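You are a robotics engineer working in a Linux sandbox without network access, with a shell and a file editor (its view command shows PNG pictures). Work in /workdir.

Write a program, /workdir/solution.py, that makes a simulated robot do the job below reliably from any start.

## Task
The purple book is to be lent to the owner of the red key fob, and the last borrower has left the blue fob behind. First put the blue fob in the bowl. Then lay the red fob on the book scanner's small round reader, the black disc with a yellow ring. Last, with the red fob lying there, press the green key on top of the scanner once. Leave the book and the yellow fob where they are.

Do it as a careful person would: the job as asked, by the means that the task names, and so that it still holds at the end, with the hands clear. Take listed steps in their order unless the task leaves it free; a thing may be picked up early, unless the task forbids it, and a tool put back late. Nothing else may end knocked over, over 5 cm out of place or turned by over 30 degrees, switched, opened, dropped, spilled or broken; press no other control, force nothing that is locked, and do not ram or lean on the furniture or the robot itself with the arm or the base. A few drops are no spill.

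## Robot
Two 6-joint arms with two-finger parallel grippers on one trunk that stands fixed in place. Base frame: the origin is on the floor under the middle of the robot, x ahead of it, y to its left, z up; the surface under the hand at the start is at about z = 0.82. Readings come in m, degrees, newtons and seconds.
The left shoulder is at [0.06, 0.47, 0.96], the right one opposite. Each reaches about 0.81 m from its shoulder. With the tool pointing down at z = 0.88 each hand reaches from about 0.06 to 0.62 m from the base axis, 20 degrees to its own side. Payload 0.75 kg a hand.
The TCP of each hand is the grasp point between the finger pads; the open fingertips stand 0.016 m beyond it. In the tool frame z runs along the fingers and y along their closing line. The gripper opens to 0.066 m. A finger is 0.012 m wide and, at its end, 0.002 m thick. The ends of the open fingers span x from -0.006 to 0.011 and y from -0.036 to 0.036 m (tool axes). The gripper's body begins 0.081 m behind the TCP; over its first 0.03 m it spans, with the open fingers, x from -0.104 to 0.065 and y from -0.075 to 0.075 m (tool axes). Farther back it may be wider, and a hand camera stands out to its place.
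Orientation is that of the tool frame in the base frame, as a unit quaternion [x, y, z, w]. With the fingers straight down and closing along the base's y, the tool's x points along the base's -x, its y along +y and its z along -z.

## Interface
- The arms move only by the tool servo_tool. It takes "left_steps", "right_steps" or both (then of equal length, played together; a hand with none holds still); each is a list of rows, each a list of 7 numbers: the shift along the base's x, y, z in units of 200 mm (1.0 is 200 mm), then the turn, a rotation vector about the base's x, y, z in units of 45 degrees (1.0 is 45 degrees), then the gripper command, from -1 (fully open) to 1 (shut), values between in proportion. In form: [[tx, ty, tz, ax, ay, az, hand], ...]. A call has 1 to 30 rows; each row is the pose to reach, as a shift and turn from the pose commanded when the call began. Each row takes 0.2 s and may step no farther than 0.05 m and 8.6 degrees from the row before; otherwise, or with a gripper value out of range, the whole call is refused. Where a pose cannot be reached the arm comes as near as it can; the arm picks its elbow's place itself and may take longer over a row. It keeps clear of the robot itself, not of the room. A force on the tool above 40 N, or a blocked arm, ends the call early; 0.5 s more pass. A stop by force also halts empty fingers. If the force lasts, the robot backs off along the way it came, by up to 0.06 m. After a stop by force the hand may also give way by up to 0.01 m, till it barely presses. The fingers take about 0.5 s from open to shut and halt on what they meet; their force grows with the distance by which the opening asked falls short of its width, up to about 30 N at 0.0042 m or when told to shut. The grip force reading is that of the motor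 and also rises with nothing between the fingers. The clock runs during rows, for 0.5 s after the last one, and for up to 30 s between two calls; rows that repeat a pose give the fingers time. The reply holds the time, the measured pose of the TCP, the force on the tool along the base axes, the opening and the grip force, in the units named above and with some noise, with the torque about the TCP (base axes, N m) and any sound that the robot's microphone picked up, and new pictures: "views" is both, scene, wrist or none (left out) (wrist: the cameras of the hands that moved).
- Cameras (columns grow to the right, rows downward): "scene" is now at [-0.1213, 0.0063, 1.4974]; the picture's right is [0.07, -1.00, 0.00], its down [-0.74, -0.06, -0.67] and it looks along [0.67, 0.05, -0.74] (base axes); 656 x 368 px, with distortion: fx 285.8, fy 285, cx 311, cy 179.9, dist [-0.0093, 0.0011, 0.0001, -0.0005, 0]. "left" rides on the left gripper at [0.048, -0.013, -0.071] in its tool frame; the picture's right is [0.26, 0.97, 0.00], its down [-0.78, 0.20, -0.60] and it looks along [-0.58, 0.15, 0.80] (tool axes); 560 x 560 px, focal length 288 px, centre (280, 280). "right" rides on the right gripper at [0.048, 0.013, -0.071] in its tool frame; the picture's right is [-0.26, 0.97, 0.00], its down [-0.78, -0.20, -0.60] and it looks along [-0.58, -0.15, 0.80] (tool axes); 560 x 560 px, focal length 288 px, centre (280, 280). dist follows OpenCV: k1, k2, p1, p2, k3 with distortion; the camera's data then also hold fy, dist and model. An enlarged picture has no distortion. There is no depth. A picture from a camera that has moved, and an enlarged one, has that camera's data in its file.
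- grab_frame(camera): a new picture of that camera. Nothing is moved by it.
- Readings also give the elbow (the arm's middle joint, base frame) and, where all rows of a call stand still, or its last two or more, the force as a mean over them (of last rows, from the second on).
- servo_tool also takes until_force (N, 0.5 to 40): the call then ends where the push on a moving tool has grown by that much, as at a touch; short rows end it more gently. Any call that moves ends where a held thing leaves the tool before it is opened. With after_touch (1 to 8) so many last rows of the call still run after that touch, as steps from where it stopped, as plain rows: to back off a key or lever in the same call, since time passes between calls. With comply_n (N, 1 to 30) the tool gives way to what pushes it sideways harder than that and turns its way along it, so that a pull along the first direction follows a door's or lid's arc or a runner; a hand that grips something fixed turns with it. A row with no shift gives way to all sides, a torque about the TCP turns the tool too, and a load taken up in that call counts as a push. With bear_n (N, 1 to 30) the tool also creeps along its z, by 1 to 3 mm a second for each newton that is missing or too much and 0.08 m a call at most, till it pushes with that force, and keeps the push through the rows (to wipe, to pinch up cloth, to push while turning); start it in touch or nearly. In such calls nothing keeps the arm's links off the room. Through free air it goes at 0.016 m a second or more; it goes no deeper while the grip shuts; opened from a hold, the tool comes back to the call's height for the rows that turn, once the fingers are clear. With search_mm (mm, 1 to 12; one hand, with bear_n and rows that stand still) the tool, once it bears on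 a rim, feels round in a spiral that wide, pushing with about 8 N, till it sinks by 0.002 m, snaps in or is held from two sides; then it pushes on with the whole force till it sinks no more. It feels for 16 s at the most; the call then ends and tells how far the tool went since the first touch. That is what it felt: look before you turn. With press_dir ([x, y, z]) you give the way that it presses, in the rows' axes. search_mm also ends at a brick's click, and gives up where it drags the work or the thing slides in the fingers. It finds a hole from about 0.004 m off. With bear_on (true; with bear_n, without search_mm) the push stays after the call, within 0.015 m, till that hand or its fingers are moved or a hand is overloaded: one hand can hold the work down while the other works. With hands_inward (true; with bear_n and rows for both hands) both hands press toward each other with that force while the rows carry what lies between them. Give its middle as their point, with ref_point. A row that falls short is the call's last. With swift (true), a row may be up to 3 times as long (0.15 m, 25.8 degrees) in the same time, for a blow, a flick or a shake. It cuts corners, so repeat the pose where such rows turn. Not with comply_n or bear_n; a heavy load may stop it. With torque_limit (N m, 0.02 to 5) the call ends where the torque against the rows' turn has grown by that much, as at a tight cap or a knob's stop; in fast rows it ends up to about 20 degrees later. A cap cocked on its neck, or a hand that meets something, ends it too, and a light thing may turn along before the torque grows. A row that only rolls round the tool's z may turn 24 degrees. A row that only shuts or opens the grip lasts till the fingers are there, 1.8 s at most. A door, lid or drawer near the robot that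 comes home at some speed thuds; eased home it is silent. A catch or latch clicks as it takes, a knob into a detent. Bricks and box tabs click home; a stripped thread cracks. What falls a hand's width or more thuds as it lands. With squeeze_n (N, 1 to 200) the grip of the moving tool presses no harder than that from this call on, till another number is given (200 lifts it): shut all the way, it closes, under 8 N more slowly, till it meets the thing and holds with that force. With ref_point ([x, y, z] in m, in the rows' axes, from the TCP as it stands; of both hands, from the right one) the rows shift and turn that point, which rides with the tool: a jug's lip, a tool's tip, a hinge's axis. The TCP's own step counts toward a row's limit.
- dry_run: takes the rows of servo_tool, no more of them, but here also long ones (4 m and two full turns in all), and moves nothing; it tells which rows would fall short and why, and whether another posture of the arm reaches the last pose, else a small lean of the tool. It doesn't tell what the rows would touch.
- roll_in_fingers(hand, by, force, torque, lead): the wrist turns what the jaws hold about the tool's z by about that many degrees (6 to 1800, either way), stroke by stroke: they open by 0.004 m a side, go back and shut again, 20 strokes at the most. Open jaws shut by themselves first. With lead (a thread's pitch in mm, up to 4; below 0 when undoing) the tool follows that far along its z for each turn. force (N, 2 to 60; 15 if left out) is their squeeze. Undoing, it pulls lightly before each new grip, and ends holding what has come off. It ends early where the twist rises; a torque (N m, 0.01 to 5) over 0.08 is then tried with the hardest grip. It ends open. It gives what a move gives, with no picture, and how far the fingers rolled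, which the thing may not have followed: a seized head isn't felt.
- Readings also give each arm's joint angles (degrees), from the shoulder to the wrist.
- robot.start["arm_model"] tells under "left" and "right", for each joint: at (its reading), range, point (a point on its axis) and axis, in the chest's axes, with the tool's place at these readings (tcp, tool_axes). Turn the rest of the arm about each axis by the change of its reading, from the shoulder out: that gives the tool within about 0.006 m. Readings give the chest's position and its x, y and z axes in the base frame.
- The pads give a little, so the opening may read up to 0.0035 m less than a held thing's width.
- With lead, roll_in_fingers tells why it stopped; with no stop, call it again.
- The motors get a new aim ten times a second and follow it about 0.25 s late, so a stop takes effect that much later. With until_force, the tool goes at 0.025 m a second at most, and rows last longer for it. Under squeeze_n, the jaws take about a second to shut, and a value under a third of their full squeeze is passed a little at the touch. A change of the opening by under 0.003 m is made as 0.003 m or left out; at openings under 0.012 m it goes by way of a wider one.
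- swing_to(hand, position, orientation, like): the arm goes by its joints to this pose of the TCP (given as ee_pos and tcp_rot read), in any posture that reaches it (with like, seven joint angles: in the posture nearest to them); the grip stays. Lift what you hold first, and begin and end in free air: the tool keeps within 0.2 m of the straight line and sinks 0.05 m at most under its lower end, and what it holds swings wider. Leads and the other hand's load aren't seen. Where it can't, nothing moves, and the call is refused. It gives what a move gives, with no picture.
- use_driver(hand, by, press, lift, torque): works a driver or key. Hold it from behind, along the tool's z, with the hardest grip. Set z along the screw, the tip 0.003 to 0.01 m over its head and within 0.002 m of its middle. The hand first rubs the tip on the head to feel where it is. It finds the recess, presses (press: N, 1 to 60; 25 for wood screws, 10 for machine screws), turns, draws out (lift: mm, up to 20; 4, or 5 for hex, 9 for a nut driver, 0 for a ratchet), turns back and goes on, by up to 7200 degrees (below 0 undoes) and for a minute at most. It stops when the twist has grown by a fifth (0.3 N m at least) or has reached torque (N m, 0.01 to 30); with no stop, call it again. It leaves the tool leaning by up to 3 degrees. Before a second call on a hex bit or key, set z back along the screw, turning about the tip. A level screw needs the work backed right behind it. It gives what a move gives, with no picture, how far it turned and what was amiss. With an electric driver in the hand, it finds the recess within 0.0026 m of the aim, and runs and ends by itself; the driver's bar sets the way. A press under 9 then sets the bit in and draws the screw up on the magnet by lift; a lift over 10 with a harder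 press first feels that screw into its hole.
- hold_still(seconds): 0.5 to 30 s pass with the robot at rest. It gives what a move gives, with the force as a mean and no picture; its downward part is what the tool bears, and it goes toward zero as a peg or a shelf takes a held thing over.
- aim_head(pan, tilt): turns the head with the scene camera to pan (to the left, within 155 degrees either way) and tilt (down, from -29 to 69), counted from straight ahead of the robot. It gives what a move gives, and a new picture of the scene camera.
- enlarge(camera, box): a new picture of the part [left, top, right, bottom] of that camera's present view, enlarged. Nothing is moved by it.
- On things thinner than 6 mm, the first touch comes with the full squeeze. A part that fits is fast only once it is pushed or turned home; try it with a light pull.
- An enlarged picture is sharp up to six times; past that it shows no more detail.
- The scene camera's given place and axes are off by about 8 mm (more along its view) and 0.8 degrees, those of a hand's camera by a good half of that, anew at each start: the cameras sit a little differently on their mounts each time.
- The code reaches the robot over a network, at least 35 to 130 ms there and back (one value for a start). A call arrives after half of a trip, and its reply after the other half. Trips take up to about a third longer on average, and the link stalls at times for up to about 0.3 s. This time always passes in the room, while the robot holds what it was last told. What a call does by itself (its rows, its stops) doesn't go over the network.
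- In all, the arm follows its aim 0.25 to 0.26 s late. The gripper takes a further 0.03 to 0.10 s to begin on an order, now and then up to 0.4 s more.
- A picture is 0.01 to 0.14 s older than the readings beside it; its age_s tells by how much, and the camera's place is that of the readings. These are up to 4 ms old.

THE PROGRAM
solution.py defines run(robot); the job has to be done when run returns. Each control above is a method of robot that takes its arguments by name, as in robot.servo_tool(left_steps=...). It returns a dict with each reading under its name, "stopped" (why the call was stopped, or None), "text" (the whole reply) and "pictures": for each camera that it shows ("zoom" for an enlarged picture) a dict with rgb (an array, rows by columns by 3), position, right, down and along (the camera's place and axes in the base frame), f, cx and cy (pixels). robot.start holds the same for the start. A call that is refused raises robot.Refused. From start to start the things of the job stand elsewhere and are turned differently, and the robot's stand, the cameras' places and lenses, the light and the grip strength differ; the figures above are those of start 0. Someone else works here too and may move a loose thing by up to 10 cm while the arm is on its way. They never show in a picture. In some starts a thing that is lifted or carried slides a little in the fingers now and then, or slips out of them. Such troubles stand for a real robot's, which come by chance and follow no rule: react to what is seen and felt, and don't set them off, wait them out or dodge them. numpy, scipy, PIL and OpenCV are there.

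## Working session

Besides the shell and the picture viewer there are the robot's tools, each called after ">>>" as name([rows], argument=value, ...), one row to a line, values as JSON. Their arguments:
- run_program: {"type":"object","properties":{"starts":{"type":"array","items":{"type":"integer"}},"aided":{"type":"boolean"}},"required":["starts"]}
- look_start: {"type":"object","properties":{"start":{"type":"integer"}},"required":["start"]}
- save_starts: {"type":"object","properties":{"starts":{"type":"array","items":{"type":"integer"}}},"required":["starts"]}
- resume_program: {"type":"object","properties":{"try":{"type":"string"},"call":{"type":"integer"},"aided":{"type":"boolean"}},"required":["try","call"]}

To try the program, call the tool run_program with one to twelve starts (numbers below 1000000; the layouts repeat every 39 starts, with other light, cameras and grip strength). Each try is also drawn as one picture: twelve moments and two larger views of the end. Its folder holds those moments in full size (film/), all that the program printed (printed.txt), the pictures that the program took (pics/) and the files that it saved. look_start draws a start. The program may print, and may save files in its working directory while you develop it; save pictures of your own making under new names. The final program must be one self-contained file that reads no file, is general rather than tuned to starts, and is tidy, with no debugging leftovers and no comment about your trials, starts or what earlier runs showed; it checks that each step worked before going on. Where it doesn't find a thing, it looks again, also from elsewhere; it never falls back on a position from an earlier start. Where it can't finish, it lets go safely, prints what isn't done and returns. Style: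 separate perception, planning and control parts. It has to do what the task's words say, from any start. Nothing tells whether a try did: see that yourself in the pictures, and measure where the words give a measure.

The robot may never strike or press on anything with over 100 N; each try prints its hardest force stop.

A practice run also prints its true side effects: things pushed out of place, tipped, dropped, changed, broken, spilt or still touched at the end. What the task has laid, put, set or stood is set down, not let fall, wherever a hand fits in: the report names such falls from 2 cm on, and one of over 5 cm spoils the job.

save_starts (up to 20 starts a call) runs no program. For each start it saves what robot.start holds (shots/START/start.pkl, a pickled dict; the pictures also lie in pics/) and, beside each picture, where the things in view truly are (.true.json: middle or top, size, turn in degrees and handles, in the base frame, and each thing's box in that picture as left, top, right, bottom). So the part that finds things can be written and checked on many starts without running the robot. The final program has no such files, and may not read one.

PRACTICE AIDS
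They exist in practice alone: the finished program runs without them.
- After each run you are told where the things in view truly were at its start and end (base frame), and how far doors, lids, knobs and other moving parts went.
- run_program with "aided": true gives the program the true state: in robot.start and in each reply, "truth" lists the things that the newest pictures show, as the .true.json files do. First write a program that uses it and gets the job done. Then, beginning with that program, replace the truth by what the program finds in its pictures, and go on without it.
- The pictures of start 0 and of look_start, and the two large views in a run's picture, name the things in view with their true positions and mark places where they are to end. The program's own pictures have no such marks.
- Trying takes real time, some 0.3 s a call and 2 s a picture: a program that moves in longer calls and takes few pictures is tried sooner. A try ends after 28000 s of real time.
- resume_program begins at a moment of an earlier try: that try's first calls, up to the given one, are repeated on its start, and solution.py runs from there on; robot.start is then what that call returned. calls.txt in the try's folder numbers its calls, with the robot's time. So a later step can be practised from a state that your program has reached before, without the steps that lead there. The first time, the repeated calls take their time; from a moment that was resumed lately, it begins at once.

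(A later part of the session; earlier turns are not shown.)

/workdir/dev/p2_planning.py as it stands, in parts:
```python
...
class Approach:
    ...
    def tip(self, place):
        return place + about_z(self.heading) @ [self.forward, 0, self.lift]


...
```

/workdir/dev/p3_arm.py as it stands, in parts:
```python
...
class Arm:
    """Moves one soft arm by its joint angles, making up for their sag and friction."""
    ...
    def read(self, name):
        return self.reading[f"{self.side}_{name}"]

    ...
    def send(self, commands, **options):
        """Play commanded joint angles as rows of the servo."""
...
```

View /tmp/m.png

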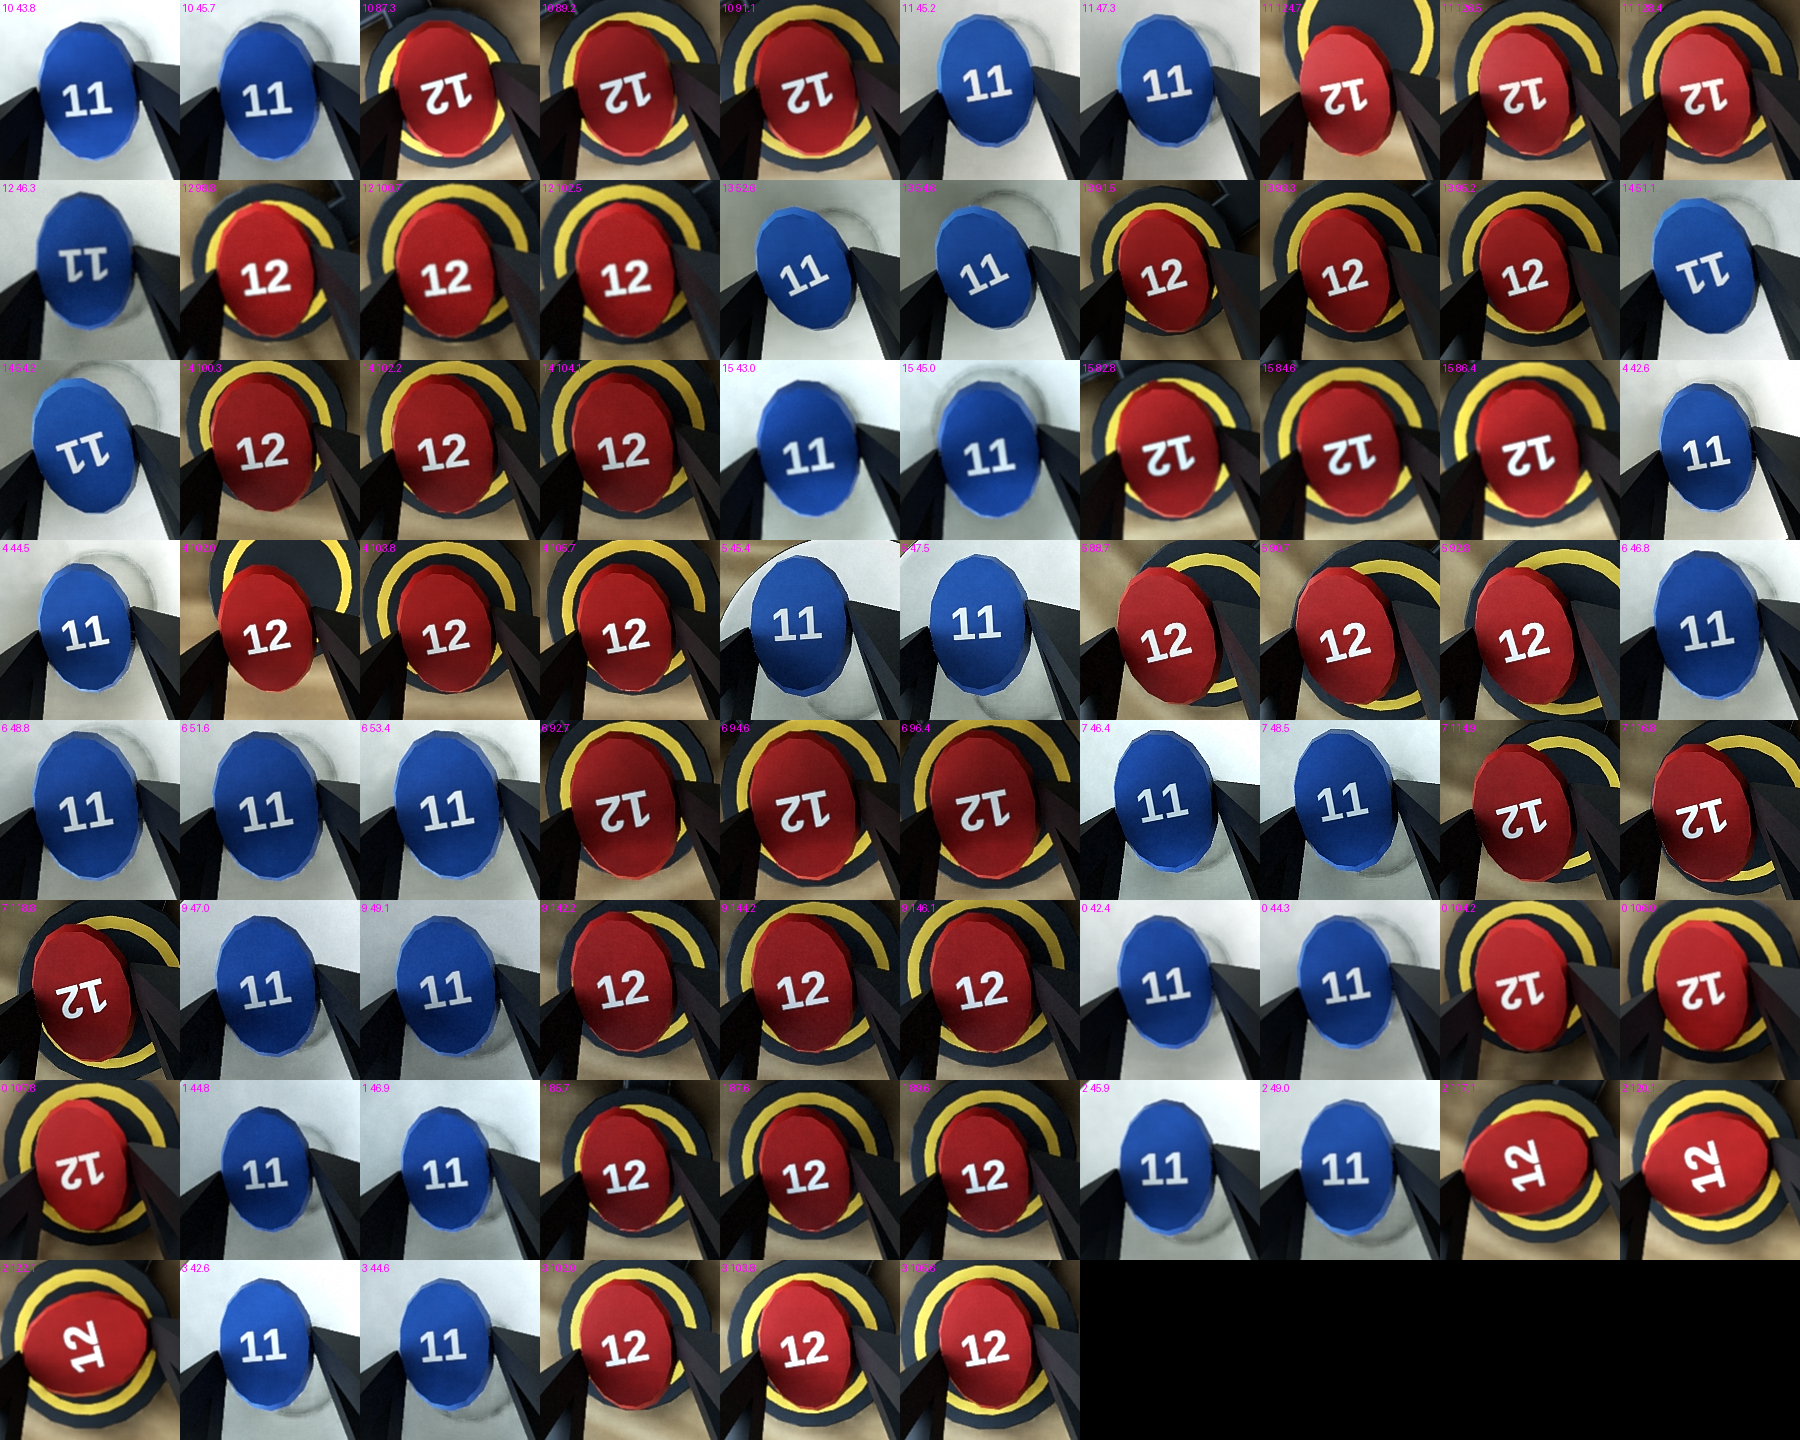

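```bash
cd /workdir; grep -n 'map' runs/009_start9/trace.txt | sed 's/reader.*blue/blue/' | cut -c1-220; grep -n -A12 'left the tool' runs/009_start9/trace.txt | tail -3 | cut -c1-200; grep -n 'sight red' runs/009_start9/trace.txt | head -20; python3 - <<'EOF'
import pickle
for s,calls in ((8,(24,25,26,27,28,29,30,31,32)),(9,(59,60,61,62,63,64,65,66)),(12,(28,29,30))):
    L=pickle.load(open(f'/workdir/runs/009_start{s}/log.pkl','rb'))
    for c in calls:
        r=L[c-1];print(s,c,r['call'],r.get('clock'),[(t['centre'],t['tilt']) for t in r.get('truth',[]) if t['name']=='library fob'] if isinstance(r.get('truth'),list) else r.get('truth'))
print(L[28]['text'])
EOF
grep -B8 -A3 'sight bowl: None' runs/009_start6/trace.txt | cut -c1-200
```

```text
8:   map 8 blue fob [ 0.4375 -0.0064  0.844 ] 178 1.00; red fob [ 0.329  -0.0668  0.829 ] 108 1.00; yellow fob [ 0.3264 -0.2853  0.829 ] -139 0.99
113:   map 65 blue fob [ 0.6023 -0.1298  0.8355] -156 0.90; red fob [ 0.3717 -0.0555  0.829 ] 130 1.00; yellow fob [ 0.3262 -0.2851  0.829 ] -139 0.99
133:   map 74 blue fob [ 0.6022 -0.1299  0.8355] -156 0.92; red fob [ 0.3069 -0.0809  0.829 ] 130 1.00; yellow fob [ 0.3262 -0.2851  0.829 ] -139 0.99
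233:   map 131 blue fob [ 0.6032 -0.1297  0.8355] -155 0.96; red fob [ 0.4386 -0.0067  0.844 ] -155 0.99; yellow fob [ 0.3266 -0.2851  0.829 ] -138 1.00
116->> pick_up 20 red fob
117-   plan Approach(heading=np.float64(309.9644067047366), lean=20, opening=np.float64(0.05160000000000001), cost=np.float64(0.3211352171451497), forward=-0.004, lift=0.0)
118->> travel right [ 0.3691 -0.0525  0.91  ]
79:   sight red fob: [ 0.324  -0.0667  0.8282] yaw 110 sup 0.93
84:   sight red fob: [ 0.3249 -0.0678  0.8275] yaw 109 sup 0.88
88:   sight red fob: [ 0.3257 -0.0688  0.8268] yaw 108 sup 0.85
92:   sight red fob: [ 0.3265 -0.069   0.8271] yaw 108 sup 0.88
122:   sight red fob: [ 0.3677 -0.056   0.826 ] yaw 135 sup 1.00
127:   sight red fob: None
142:   sight red fob: [ 0.3019 -0.0816  0.8264] yaw 137 sup 1.00
147:   sight red fob: [ 0.3028 -0.0822  0.8251] yaw 138 sup 0.97
151:   sight red fob: [ 0.304  -0.0824  0.8246] yaw 138 sup 0.89
155:   sight red fob: [ 0.3045 -0.0827  0.8249] yaw 139 sup 0.89
171:   sight red fob: [ 0.4408 -0.0053  0.8698] yaw -152 sup 0.90
176:   sight red fob: [ 0.4387 -0.0076  0.8574] yaw -153 sup 0.89
181:   sight red fob: [ 0.438  -0.0101  0.8516] yaw -152 sup 0.88
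195:   sight red fob: [ 0.4367 -0.0094  0.8443] yaw -149 sup 0.89
8 24 servo_tool 40.5 [([0.541, -0.012, 0.84], 0), ([0.411, -0.031, 0.824], 0), ([0.43, -0.29, 0.824], 0)]
8 25 servo_tool 41.8 [([0.541, -0.014, 0.865], 1), ([0.411, -0.031, 0.824], 0), ([0.43, -0.29, 0.824], 0)]
8 26 servo_tool 44.4 [([0.853, 0.082, 0.825], 180), ([0.411, -0.031, 0.824], 0), ([0.43, -0.29, 0.824], 0)]
8 27 servo_tool 45.8 [([0.853, 0.082, 0.825], 180), ([0.411, -0.031, 0.824], 0), ([0.43, -0.29, 0.824], 0)]
8 28 servo_tool 48.0 [([0.853, 0.082, 0.825], 180), ([0.411, -0.031, 0.824], 0), ([0.43, -0.29, 0.824], 0)]
8 29 servo_tool 52.2 [([0.853, 0.082, 0.825], 180), ([0.411, -0.031, 0.824], 0), ([0.43, -0.29, 0.824], 0)]
8 30 aim_head 53.3 [([0.853, 0.082, 0.825], 180), ([0.411, -0.031, 0.824], 0), ([0.43, -0.29, 0.824], 0)]
8 31 enlarge None [([0.853, 0.082, 0.825], 180), ([0.411, -0.031, 0.824], 0), ([0.43, -0.29, 0.824], 0)]
8 32 aim_head 56.0 [([0.853, 0.082, 0.825], 180), ([0.411, -0.031, 0.824], 0), ([0.43, -0.29, 0.824], 0)]
9 59 servo_tool 85.7 [([0.602, -0.132, 0.832], 0), ([0.333, -0.069, 0.855], 2), ([0.33, -0.29, 0.824], 0)]
9 60 servo_tool 89.5 [([0.602, -0.132, 0.832], 0), ([0.374, -0.06, 0.824], 0), ([0.33, -0.29, 0.824], 0)]
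9 61 servo_tool 91.2 [([0.602, -0.132, 0.832], 0), ([0.374, -0.06, 0.824], 0), ([0.33, -0.29, 0.824], 0)]
9 62 servo_tool 93.0 [([0.602, -0.132, 0.832], 0), ([0.374, -0.06, 0.824], 0), ([0.33, -0.29, 0.824], 0)]
9 63 servo_tool 97.2 [([0.602, -0.132, 0.832], 0), ([0.374, -0.06, 0.824], 0), ([0.33, -0.29, 0.824], 0)]
9 64 aim_head 98.3 [([0.602, -0.132, 0.832], 0), ([0.374, -0.06, 0.824], 0), ([0.33, -0.29, 0.824], 0)]
9 65 enlarge None [([0.602, -0.132, 0.832], 0), ([0.374, -0.06, 0.824], 0), ([0.33, -0.29, 0.824], 0)]
9 66 servo_tool 104.0 [([0.602, -0.132, 0.832], 0), ([0.374, -0.06, 0.824], 0), ([0.33, -0.29, 0.824], 0)]
12 28 servo_tool 46.3 [([0.516, -0.141, 0.935], 0), ([0.342, -0.057, 0.824], 0), ([0.33, -0.29, 0.824], 0)]
12 29 servo_tool 48.0 [([0.491, -0.141, 0.833], 180), ([0.342, -0.057, 0.824], 0), ([0.33, -0.29, 0.824], 0)]
12 30 servo_tool 49.6 [([0.491, -0.141, 0.833], 180), ([0.342, -0.057, 0.824], 0), ([0.33, -0.29, 0.824], 0)]
clock: 48.0
left_ee_pos: [0.2929, 0.4215, 1.1208]
left_tcp_rot: [0.971, 0.17, 0.163, -0.037]
left_contact_force: [1.4, 1.5, -0.6]
left_moment: [-0.13, -0.16, -0.06]
left_width: 0.066
left_finger_force: 0.1
left_joint angles: [23.3, -31.5, 0.0, 109.5, -13.8, 88.4, -138.2]
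left_elbow: [-0.037, 0.5122, 1.247]
right_ee_pos: [0.4985, -0.137, 0.9263]
right_tcp_rot: [0.961, -0.173, 0.215, 0.034]
right_contact_force: [-7.2, -7.8, -1.9]
right_moment: [0.24, -0.12, 0.11]
right_width: 0.0
right_finger_force: 23.9
right_joint angles: [45.2, 33.9, 0.0, 69.4, -24.6, 67.3, -106.8]
right_elbow: [0.213, -0.316, 1.176]
right joints allow a turn about the tool's z of: [280.0, -60.0]
chest position: [0.0002, 0.0, 0.9599]
chest axes: [[1.0, 0.0, 0.0], [0.0, 1.0, 0.0], [0.0, 0.0, 1.0]]
head pan, tilt: [-8.8, 47.8]
stopped in row 3 (right hand): the held thing left the tool; the commanded pose is now the measured one
>> travel right [ 0.4369 -0.1896  0.928 ]
   27 r 46.0 tip [ 0.4387 -0.1913  0.9329] q [  44   16   93  -19   60 -118] dq [-0.   2.1 -1.2  0.9  2.7 -1.1] F [8.9, 8.8, -2.5] w 0.032 28.5
 look 28 right tip [ 0.4388 -0.1915  0.933 ] mount [-6.2 -3.   3.8] 0.72
   sight bowl: [ 0.4421 -0.1942  0.8855] yaw 153 sup 0.72
>> move [ 0.4381 -0.1935  0.9055] 0.003
   29 r 48.0 tip [ 0.436  -0.1939  0.908 ] q [  43   17   96  -19   56 -117] dq [ 0.2 -0.4 -0.7  0.8  2.6 -0.8] F [1.5, 1.2, 6.1] w 0.032 27.9
 look 30 right tip [ 0.4359 -0.1939  0.9077] mount [-6.2 -3.   3.8] 0.72
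   sight blue fob: [ 0.4398 -0.1954  0.9165] yaw 166 sup 0.90
   sight bowl: None
>> put_blue_in_bowl
   plan Approach(heading=-10, lean=20, opening=0.042, cost=np.float64(0.7129924933752476), forward=-0.004, lift=0.0)
>> pick_up 20 blue fob
```

```bash
cd /workdir; cat > dev/mkx.py <<'EOF'
# builds an experiment that replays the commanded postures of a logged run, from a call on, with a given squeeze
import pickle,sys,numpy as np
run,call,sq,last=sys.argv[1],int(sys.argv[2]),float(sys.argv[3]),sys.argv[4]
L=pickle.load(open(f'/workdir/runs/{run}/log.pkl','rb'))
side,cmd,q,sag=L[call-1]['cmd']
src=''.join(open(f'/workdir/dev/{f}').read() for f in('p1_perception.py','p2_planning.py','p3_arm.py'))
src+=f'''
def run(robot):
    robot.start["pictures"]={{"right":{{"rgb":np.zeros((560,560,3))}}}}
    a=Arm(robot,'right');a.command=np.array({cmd.tolist()});a.sag=np.array({sag.tolist()});a.opening=0
    def p(t): print(t,a.reading['clock'],a.tip.round(4),a.read('width'),a.read('finger_force'),[(t['centre'],t['tilt']) for t in a.reading.get('truth',[]) if t['name']=='library fob'][:2])
    a.send([a.command]*6,squeeze_n={sq});p('shut')
    try:
        {last}
    except Setback as e: print(e);p('lost')
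    a.reading=robot.hold_still(seconds=1);p('end')
'''
open('/workdir/solution.py','w').write(src)
EOF
python3 dev/mkx.py 009_start8 23 8 "a.rise(0.871);p('up');a.rise(0.928);p('up');a.move(np.array([0.5628,-0.1357,0.928]),leaning(0,30));p('over');a.move(np.array([0.5628,-0.1357,0.86]),leaning(0,30));p('in')"
```

```text
(no output)
```

>>> resume_program(try="009_start8", call=23, aided=true)

```text
start 8: the program ran to its end; ended at 49 s after 5 calls; force stops 0; side effects: fob was dropped, not set down; library fob was let fall 9 cm into its place; picture: runs/010_start8/film.png
truly, at the start (base frame, m): library fob middle [0.54, -0.01, 0.839], turned -90.0 degrees; cereal bowl middle [0.558, -0.132, 0.854], turned -74.0 degrees; library fob middle [0.411, -0.031, 0.824], turned 164.0 degrees; book scanner fob reader top [0.54, -0.01, 0.835], turned -90.0 degrees; book scanner lend key middle [0.633, 0.16, 0.936], slid to -0.0 (shut 0.0, open 0.004); library fob middle [0.43, -0.29, 0.824], turned -50.0 degrees; book scanner return key middle [0.633, 0.1, 0.936], slid to -0.0 (shut 0.0, open 0.004)
truly, at the end (base frame, m): library fob middle [0.552, -0.032, 0.839], turned -67.0 degrees; cereal bowl middle [0.558, -0.132, 0.854], turned -74.0 degrees; library fob middle [0.411, -0.031, 0.824], turned 164.0 degrees; book scanner fob reader top [0.54, -0.01, 0.835], turned -90.0 degrees; book scanner lend key middle [0.633, 0.16, 0.936], slid to -0.0 (shut 0.0, open 0.004); book scanner return key middle [0.633, 0.1, 0.936], slid to -0.0 (shut 0.0, open 0.004); library fob middle [0.43, -0.29, 0.824], turned -50.0 degrees; book middle [0.598, 0.285, 0.851], turned 90.0 degrees
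truly, parts that move: book scanner lend key slides from 0 (shut) to 4 (open) mm: -0 at the start, -0 to -0 on the way, -0 at the end; book scanner return key slides from 0 (shut) to 4 (open) mm: -0 at the start, -0 to -0 on the way, -0 at the end
shut 42.3 [ 0.5373 -0.0164  0.8345] 0.0327 7.8 [([0.541, -0.012, 0.84], 0), ([0.411, -0.031, 0.824], 0)]
up 43.6 [ 0.537  -0.0183  0.8589] 0.0327 7.6 [([0.541, -0.014, 0.864], 1), ([0.411, -0.031, 0.824], 0)]
up 45.0 [ 0.5377 -0.0179  0.9278] 0.0327 7.4 [([0.542, -0.013, 0.933], 1), ([0.411, -0.031, 0.824], 0)]
the right arm stopped: stopped in row 4 (right hand): the held thing left the tool; the commanded pose is now the measured one
lost 47.2 [ 0.5533 -0.0901  0.9308] 0.0038 0.0 [([0.552, -0.032, 0.839], 0), ([0.411, -0.031, 0.824], 0)]
end 48.7 [ 0.5531 -0.0897  0.9309] 0.0 21.2 [([0.552, -0.032, 0.839], 0), ([0.411, -0.031, 0.824], 0)]
```

```bash
cd /workdir; sed -n 8,62p runs/009_start5/trace.txt | cut -c1-200; ls runs/009_start6/pics/*.png | head -20; python3 - <<'EOF'
import pickle,numpy as np
from PIL import Image
ims=[]
for s,cs in((5,(10,18,28,30)),(6,(28,30)),(10,(27,29))):
    L=pickle.load(open(f'/workdir/runs/009_start{s}/log.pkl','rb'))
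    for c in cs:
        k=c-1
        while 'right' not in L[k].get('pictures',{}): k+=1
        ims.append(L[k]['pictures']['right']['rgb'])
Image.fromarray(np.vstack([np.hstack(ims[:4]),np.hstack(ims[4:])])).resize((1800,900)).save('/tmp/m.png')
EOF
```

```text
   map 8 reader [ 0.4877 -0.0144  0.835 ] 89 0.88; green key [0.5788 0.1582 0.94  ] -174 0.86; bowl [ 0.6596 -0.137   0.888 ] 127 1.00; blue fob [ 0.4861 -0.0141  0.844 ] 178 0.97; red fob [ 0.3656 -0
>> put_blue_in_bowl
   plan Approach(heading=20, lean=35, opening=0.042, cost=np.float64(4.721570184910931), forward=0.006, lift=0.01)
>> pick_up 35 blue fob
   plan Approach(heading=np.float64(363.1774401333798), lean=35, opening=np.float64(0.05169999523320143), cost=np.float64(0.21859486121594943), forward=-0.004, lift=0.0)
>> travel right [ 0.4821 -0.0143  0.925 ]
   9 r 25.2 tip [ 0.4727 -0.0146  0.9128] q [  57   41   58  -30   63 -117] dq [ 0.1 -0.3  0.5  0.3  2.  -0.4] F [-12.3, -21.0, -2.3] w 0.0659 0.0
 look 10 right tip [ 0.4727 -0.0144  0.9128] mount [-6.4  1.6  9. ] 0.54
   sight reader: [0.4834 0.0037 0.8305] yaw 62 sup 1.00
   sight blue fob: [0.4824 0.0033 0.8393] yaw -174 sup 0.94
   plan Approach(heading=np.float64(10.777156511225883), lean=35, opening=np.float64(0.05169999523320143), cost=np.float64(0.20426216640436035), forward=-0.004, lift=0.0)
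>> move [0.4785 0.0026 0.8888] 0.003
   11 r 27.6 tip [0.4789 0.0037 0.8895] q [  56   43   60  -30   54 -121] dq [ 0.3 -0.1 -0.7  0.5  2.5 -0.3] F [1.6, 5.0, 4.8] w 0.0518 0.0
 look 12 right tip [0.4788 0.0035 0.889 ] mount [-6.4  1.6  9. ] 0.54
   sight blue fob: [0.4833 0.0024 0.8399] yaw -173 sup 0.97
>> move [0.4793 0.0016 0.8594] 0.003
   13 r 29.7 tip [0.4791 0.0036 0.8603] q [  56   45   62  -32   51 -119] dq [ 0.4  0.1 -1.3  0.9  2.8 -0.9] F [1.9, 4.0, 6.3] w 0.0518 0.1
 look 14 right tip [0.4791 0.0034 0.8599] mount [-6.4  1.6  9. ] 0.54
   sight blue fob: [0.4827 0.0016 0.8383] yaw -174 sup 0.94
>> move [0.4788 0.0008 0.8468] 0.003
   15 r 31.5 tip [0.4779 0.0009 0.8461] q [  56   46   64  -33   49 -117] dq [ 0.3 -0.  -0.9  0.9  2.5 -0.8] F [2.8, 5.2, 5.4] w 0.0518 0.1
 look 16 right tip [0.4778 0.0008 0.8452] mount [-6.4  1.6  9. ] 0.54
   sight blue fob: [0.4822 0.0011 0.8379] yaw -174 sup 0.93
>> move [0.4782 0.0003 0.8364]
   17 r 33.4 tip [0.4779 0.0004 0.8371] q [  56   46   65  -34   48 -116] dq [ 0.3 -0.2 -0.7  0.8  2.4 -0.7] F [1.1, 5.2, 6.9] w 0.0518 0.0
>> touch_down 0.8324081485977967
   18 r 34.4 tip [0.4779 0.0006 0.8369] q [  56   46   65  -34   47 -116] dq [ 0.4 -0.4 -0.7  0.8  2.4 -0.7] F [1.7, 7.9, 8.9] w 0.0515 0.1
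   19 r 35.4 tip [0.4781 0.0007 0.8369] q [  56   46   65  -34   47 -116] dq [ 0.4 -0.6 -0.7  0.8  2.6 -0.7] F [1.3, 4.6, 10.9] w 0.0515 0.0
   20 r 36.4 tip [0.4781 0.0009 0.8365] q [  56   46   65  -34   47 -115] dq [ 0.4 -0.9 -0.6  0.7  2.6 -0.7] F [-3.7, -1.2, 11.3] w 0.0511 0.0
   21 r 37.4 tip [0.4781 0.0009 0.8365] q [  56   46   65  -34   47 -115] dq [ 0.4 -1.  -0.8  0.9  3.  -1. ] F [-2.3, 2.7, 13.9] w 0.0511 0.0
   22 r 38.4 tip [0.4781 0.0008 0.8366] q [  56   46   65  -34   47 -115] dq [ 0.4 -0.6 -0.6  0.6  2.4 -0.6] F [-7.8, -8.1, 9.1] w 0.0511 0.1
   23 r 40.0 tip [0.4774 0.0028 0.8366] q [  56   46   65  -34   47 -116] dq [ 0.5 -0.5 -0.8  0.7  2.3 -0.8] F [-0.8, 3.3, 8.0] w 0.032 33.4
   24 r 41.3 tip [0.4775 0.0005 0.8575] q [  56   45   63  -32   51 -119] dq [ 0.3  2.6 -0.3  0.8  2.3 -0.8] F [-2.2, -2.6, -8.2] w 0.032 33.4
   plan Approach(heading=20, lean=40, opening=0.042, cost=np.float64(3.9979832312227708), forward=0.006, lift=0.016)
>> travel right [ 0.6609 -0.1168  0.944 ]
   25 r 44.6 tip [ 0.6636 -0.1209  0.9524] q [  33   47   43  -13   50 -161] dq [ 0.5  0.2 -0.3 -1.5  2.4  1.2] F [-27.8, -17.3, -4.9] w 0.032 33.2
 look 26 right tip [ 0.6637 -0.1209  0.9525] mount [-6.4  1.6  9. ] 0.54
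   sight bowl: [ 0.659  -0.1246  0.8877] yaw 172 sup 0.64
>> move [ 0.6647 -0.1225  0.9237] 0.003
   27 r 46.7 tip [ 0.6657 -0.122   0.9241] q [  32   49   46  -11   47 -163] dq [ 0.5  0.4 -1.3 -1.2  2.6  1. ] F [5.1, 5.4, 7.3] w 0.032 33.2
 look 28 right tip [ 0.6656 -0.1223  0.9234] mount [-6.4  1.6  9. ] 0.54
   sight blue fob: [ 0.67   -0.1183  0.926 ] yaw -168 sup 0.93
   sight bowl: [ 0.6587 -0.1248  0.8878] yaw -179 sup 0.67
>> move [ 0.6643 -0.1227  0.8783] 0.003
   29 r 48.8 tip [ 0.6631 -0.1259  0.8778] q [  32   49   53  -13   39 -160] dq [ 0.4 -0.4  0.4 -1.2  1.6  1.1] F [-1.4, 0.2, 5.0] w 0.032 33.1
   30 r 49.8 tip [ 0.6648 -0.124   0.878 ] q [  32   50   51  -12   40 -161] dq [ 0.1 -0.4  1.1 -1.5  1.4  1.3] F [-24.9, -14.8, 0.0] w 0.032 33.1
>> move [ 0.6643 -0.1227  0.8543]
   31 r 50.8 tip [ 0.6653 -0.123   0.8562] q [  32   52   53  -13   36 -160] dq [ 0.  -0.6  0.6 -1.   1.2  0.8] F [6.0, 3.1, 5.9] w 0.032 32.7
>> release 0.932751405849363
   32 r 52.4 tip [ 0.6652 -0.1233  0.8549] q [  32   52   53  -13   36 -160] dq [-0.  -0.6  0.7 -0.8  1.2  0.8] F [1.9, -0.8, 4.6] w 0.0421 0.1
   33 r 54.1 tip [ 0.6656 -0.1218  0.9246] q [  32   50   43  -10   49 -164] dq [ 0.1  2.9 -0.8 -1.3  2.6  0.9] F [-3.8, -1.9, -9.7] w 0.0421 0.0
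   34 r 55.8 tip [ 0.6655 -0.1216  0.926 ] q [  32   50   43  -10   49 -164] dq [ 0.   2.8 -1.  -1.   2.7  0.2] F [2.9, 2.2, -5.9] w 0.0659 0.1
 look 35 right tip [ 0.6657 -0.1214  0.9265] mount [-3.8  4.   1.4] 0.58
   sight bowl: [ 0.657  -0.1271  0.8957] yaw -167 sup 0.75
   sight blue fob: [ 0.668  -0.1195  0.8379] yaw -170 sup 0.93
runs/009_start6/pics/000_left.png
runs/009_start6/pics/000_right.png
runs/009_start6/pics/000_scene.png
runs/009_start6/pics/009_scene.png
runs/009_start6/pics/010_zoom.png
runs/009_start6/pics/013_right.png
runs/009_start6/pics/015_right.png
runs/009_start6/pics/017_right.png
runs/009_start6/pics/020_right.png
runs/009_start6/pics/022_right.png
runs/009_start6/pics/034_right.png
runs/009_start6/pics/037_right.png
runs/009_start6/pics/039_right.png
runs/009_start6/pics/041_right.png
runs/009_start6/pics/056_right.png
runs/009_start6/pics/059_right.png
runs/009_start6/pics/061_right.png
runs/009_start6/pics/063_right.png
runs/009_start6/pics/066_right.png
runs/009_start6/pics/080_right.png
```

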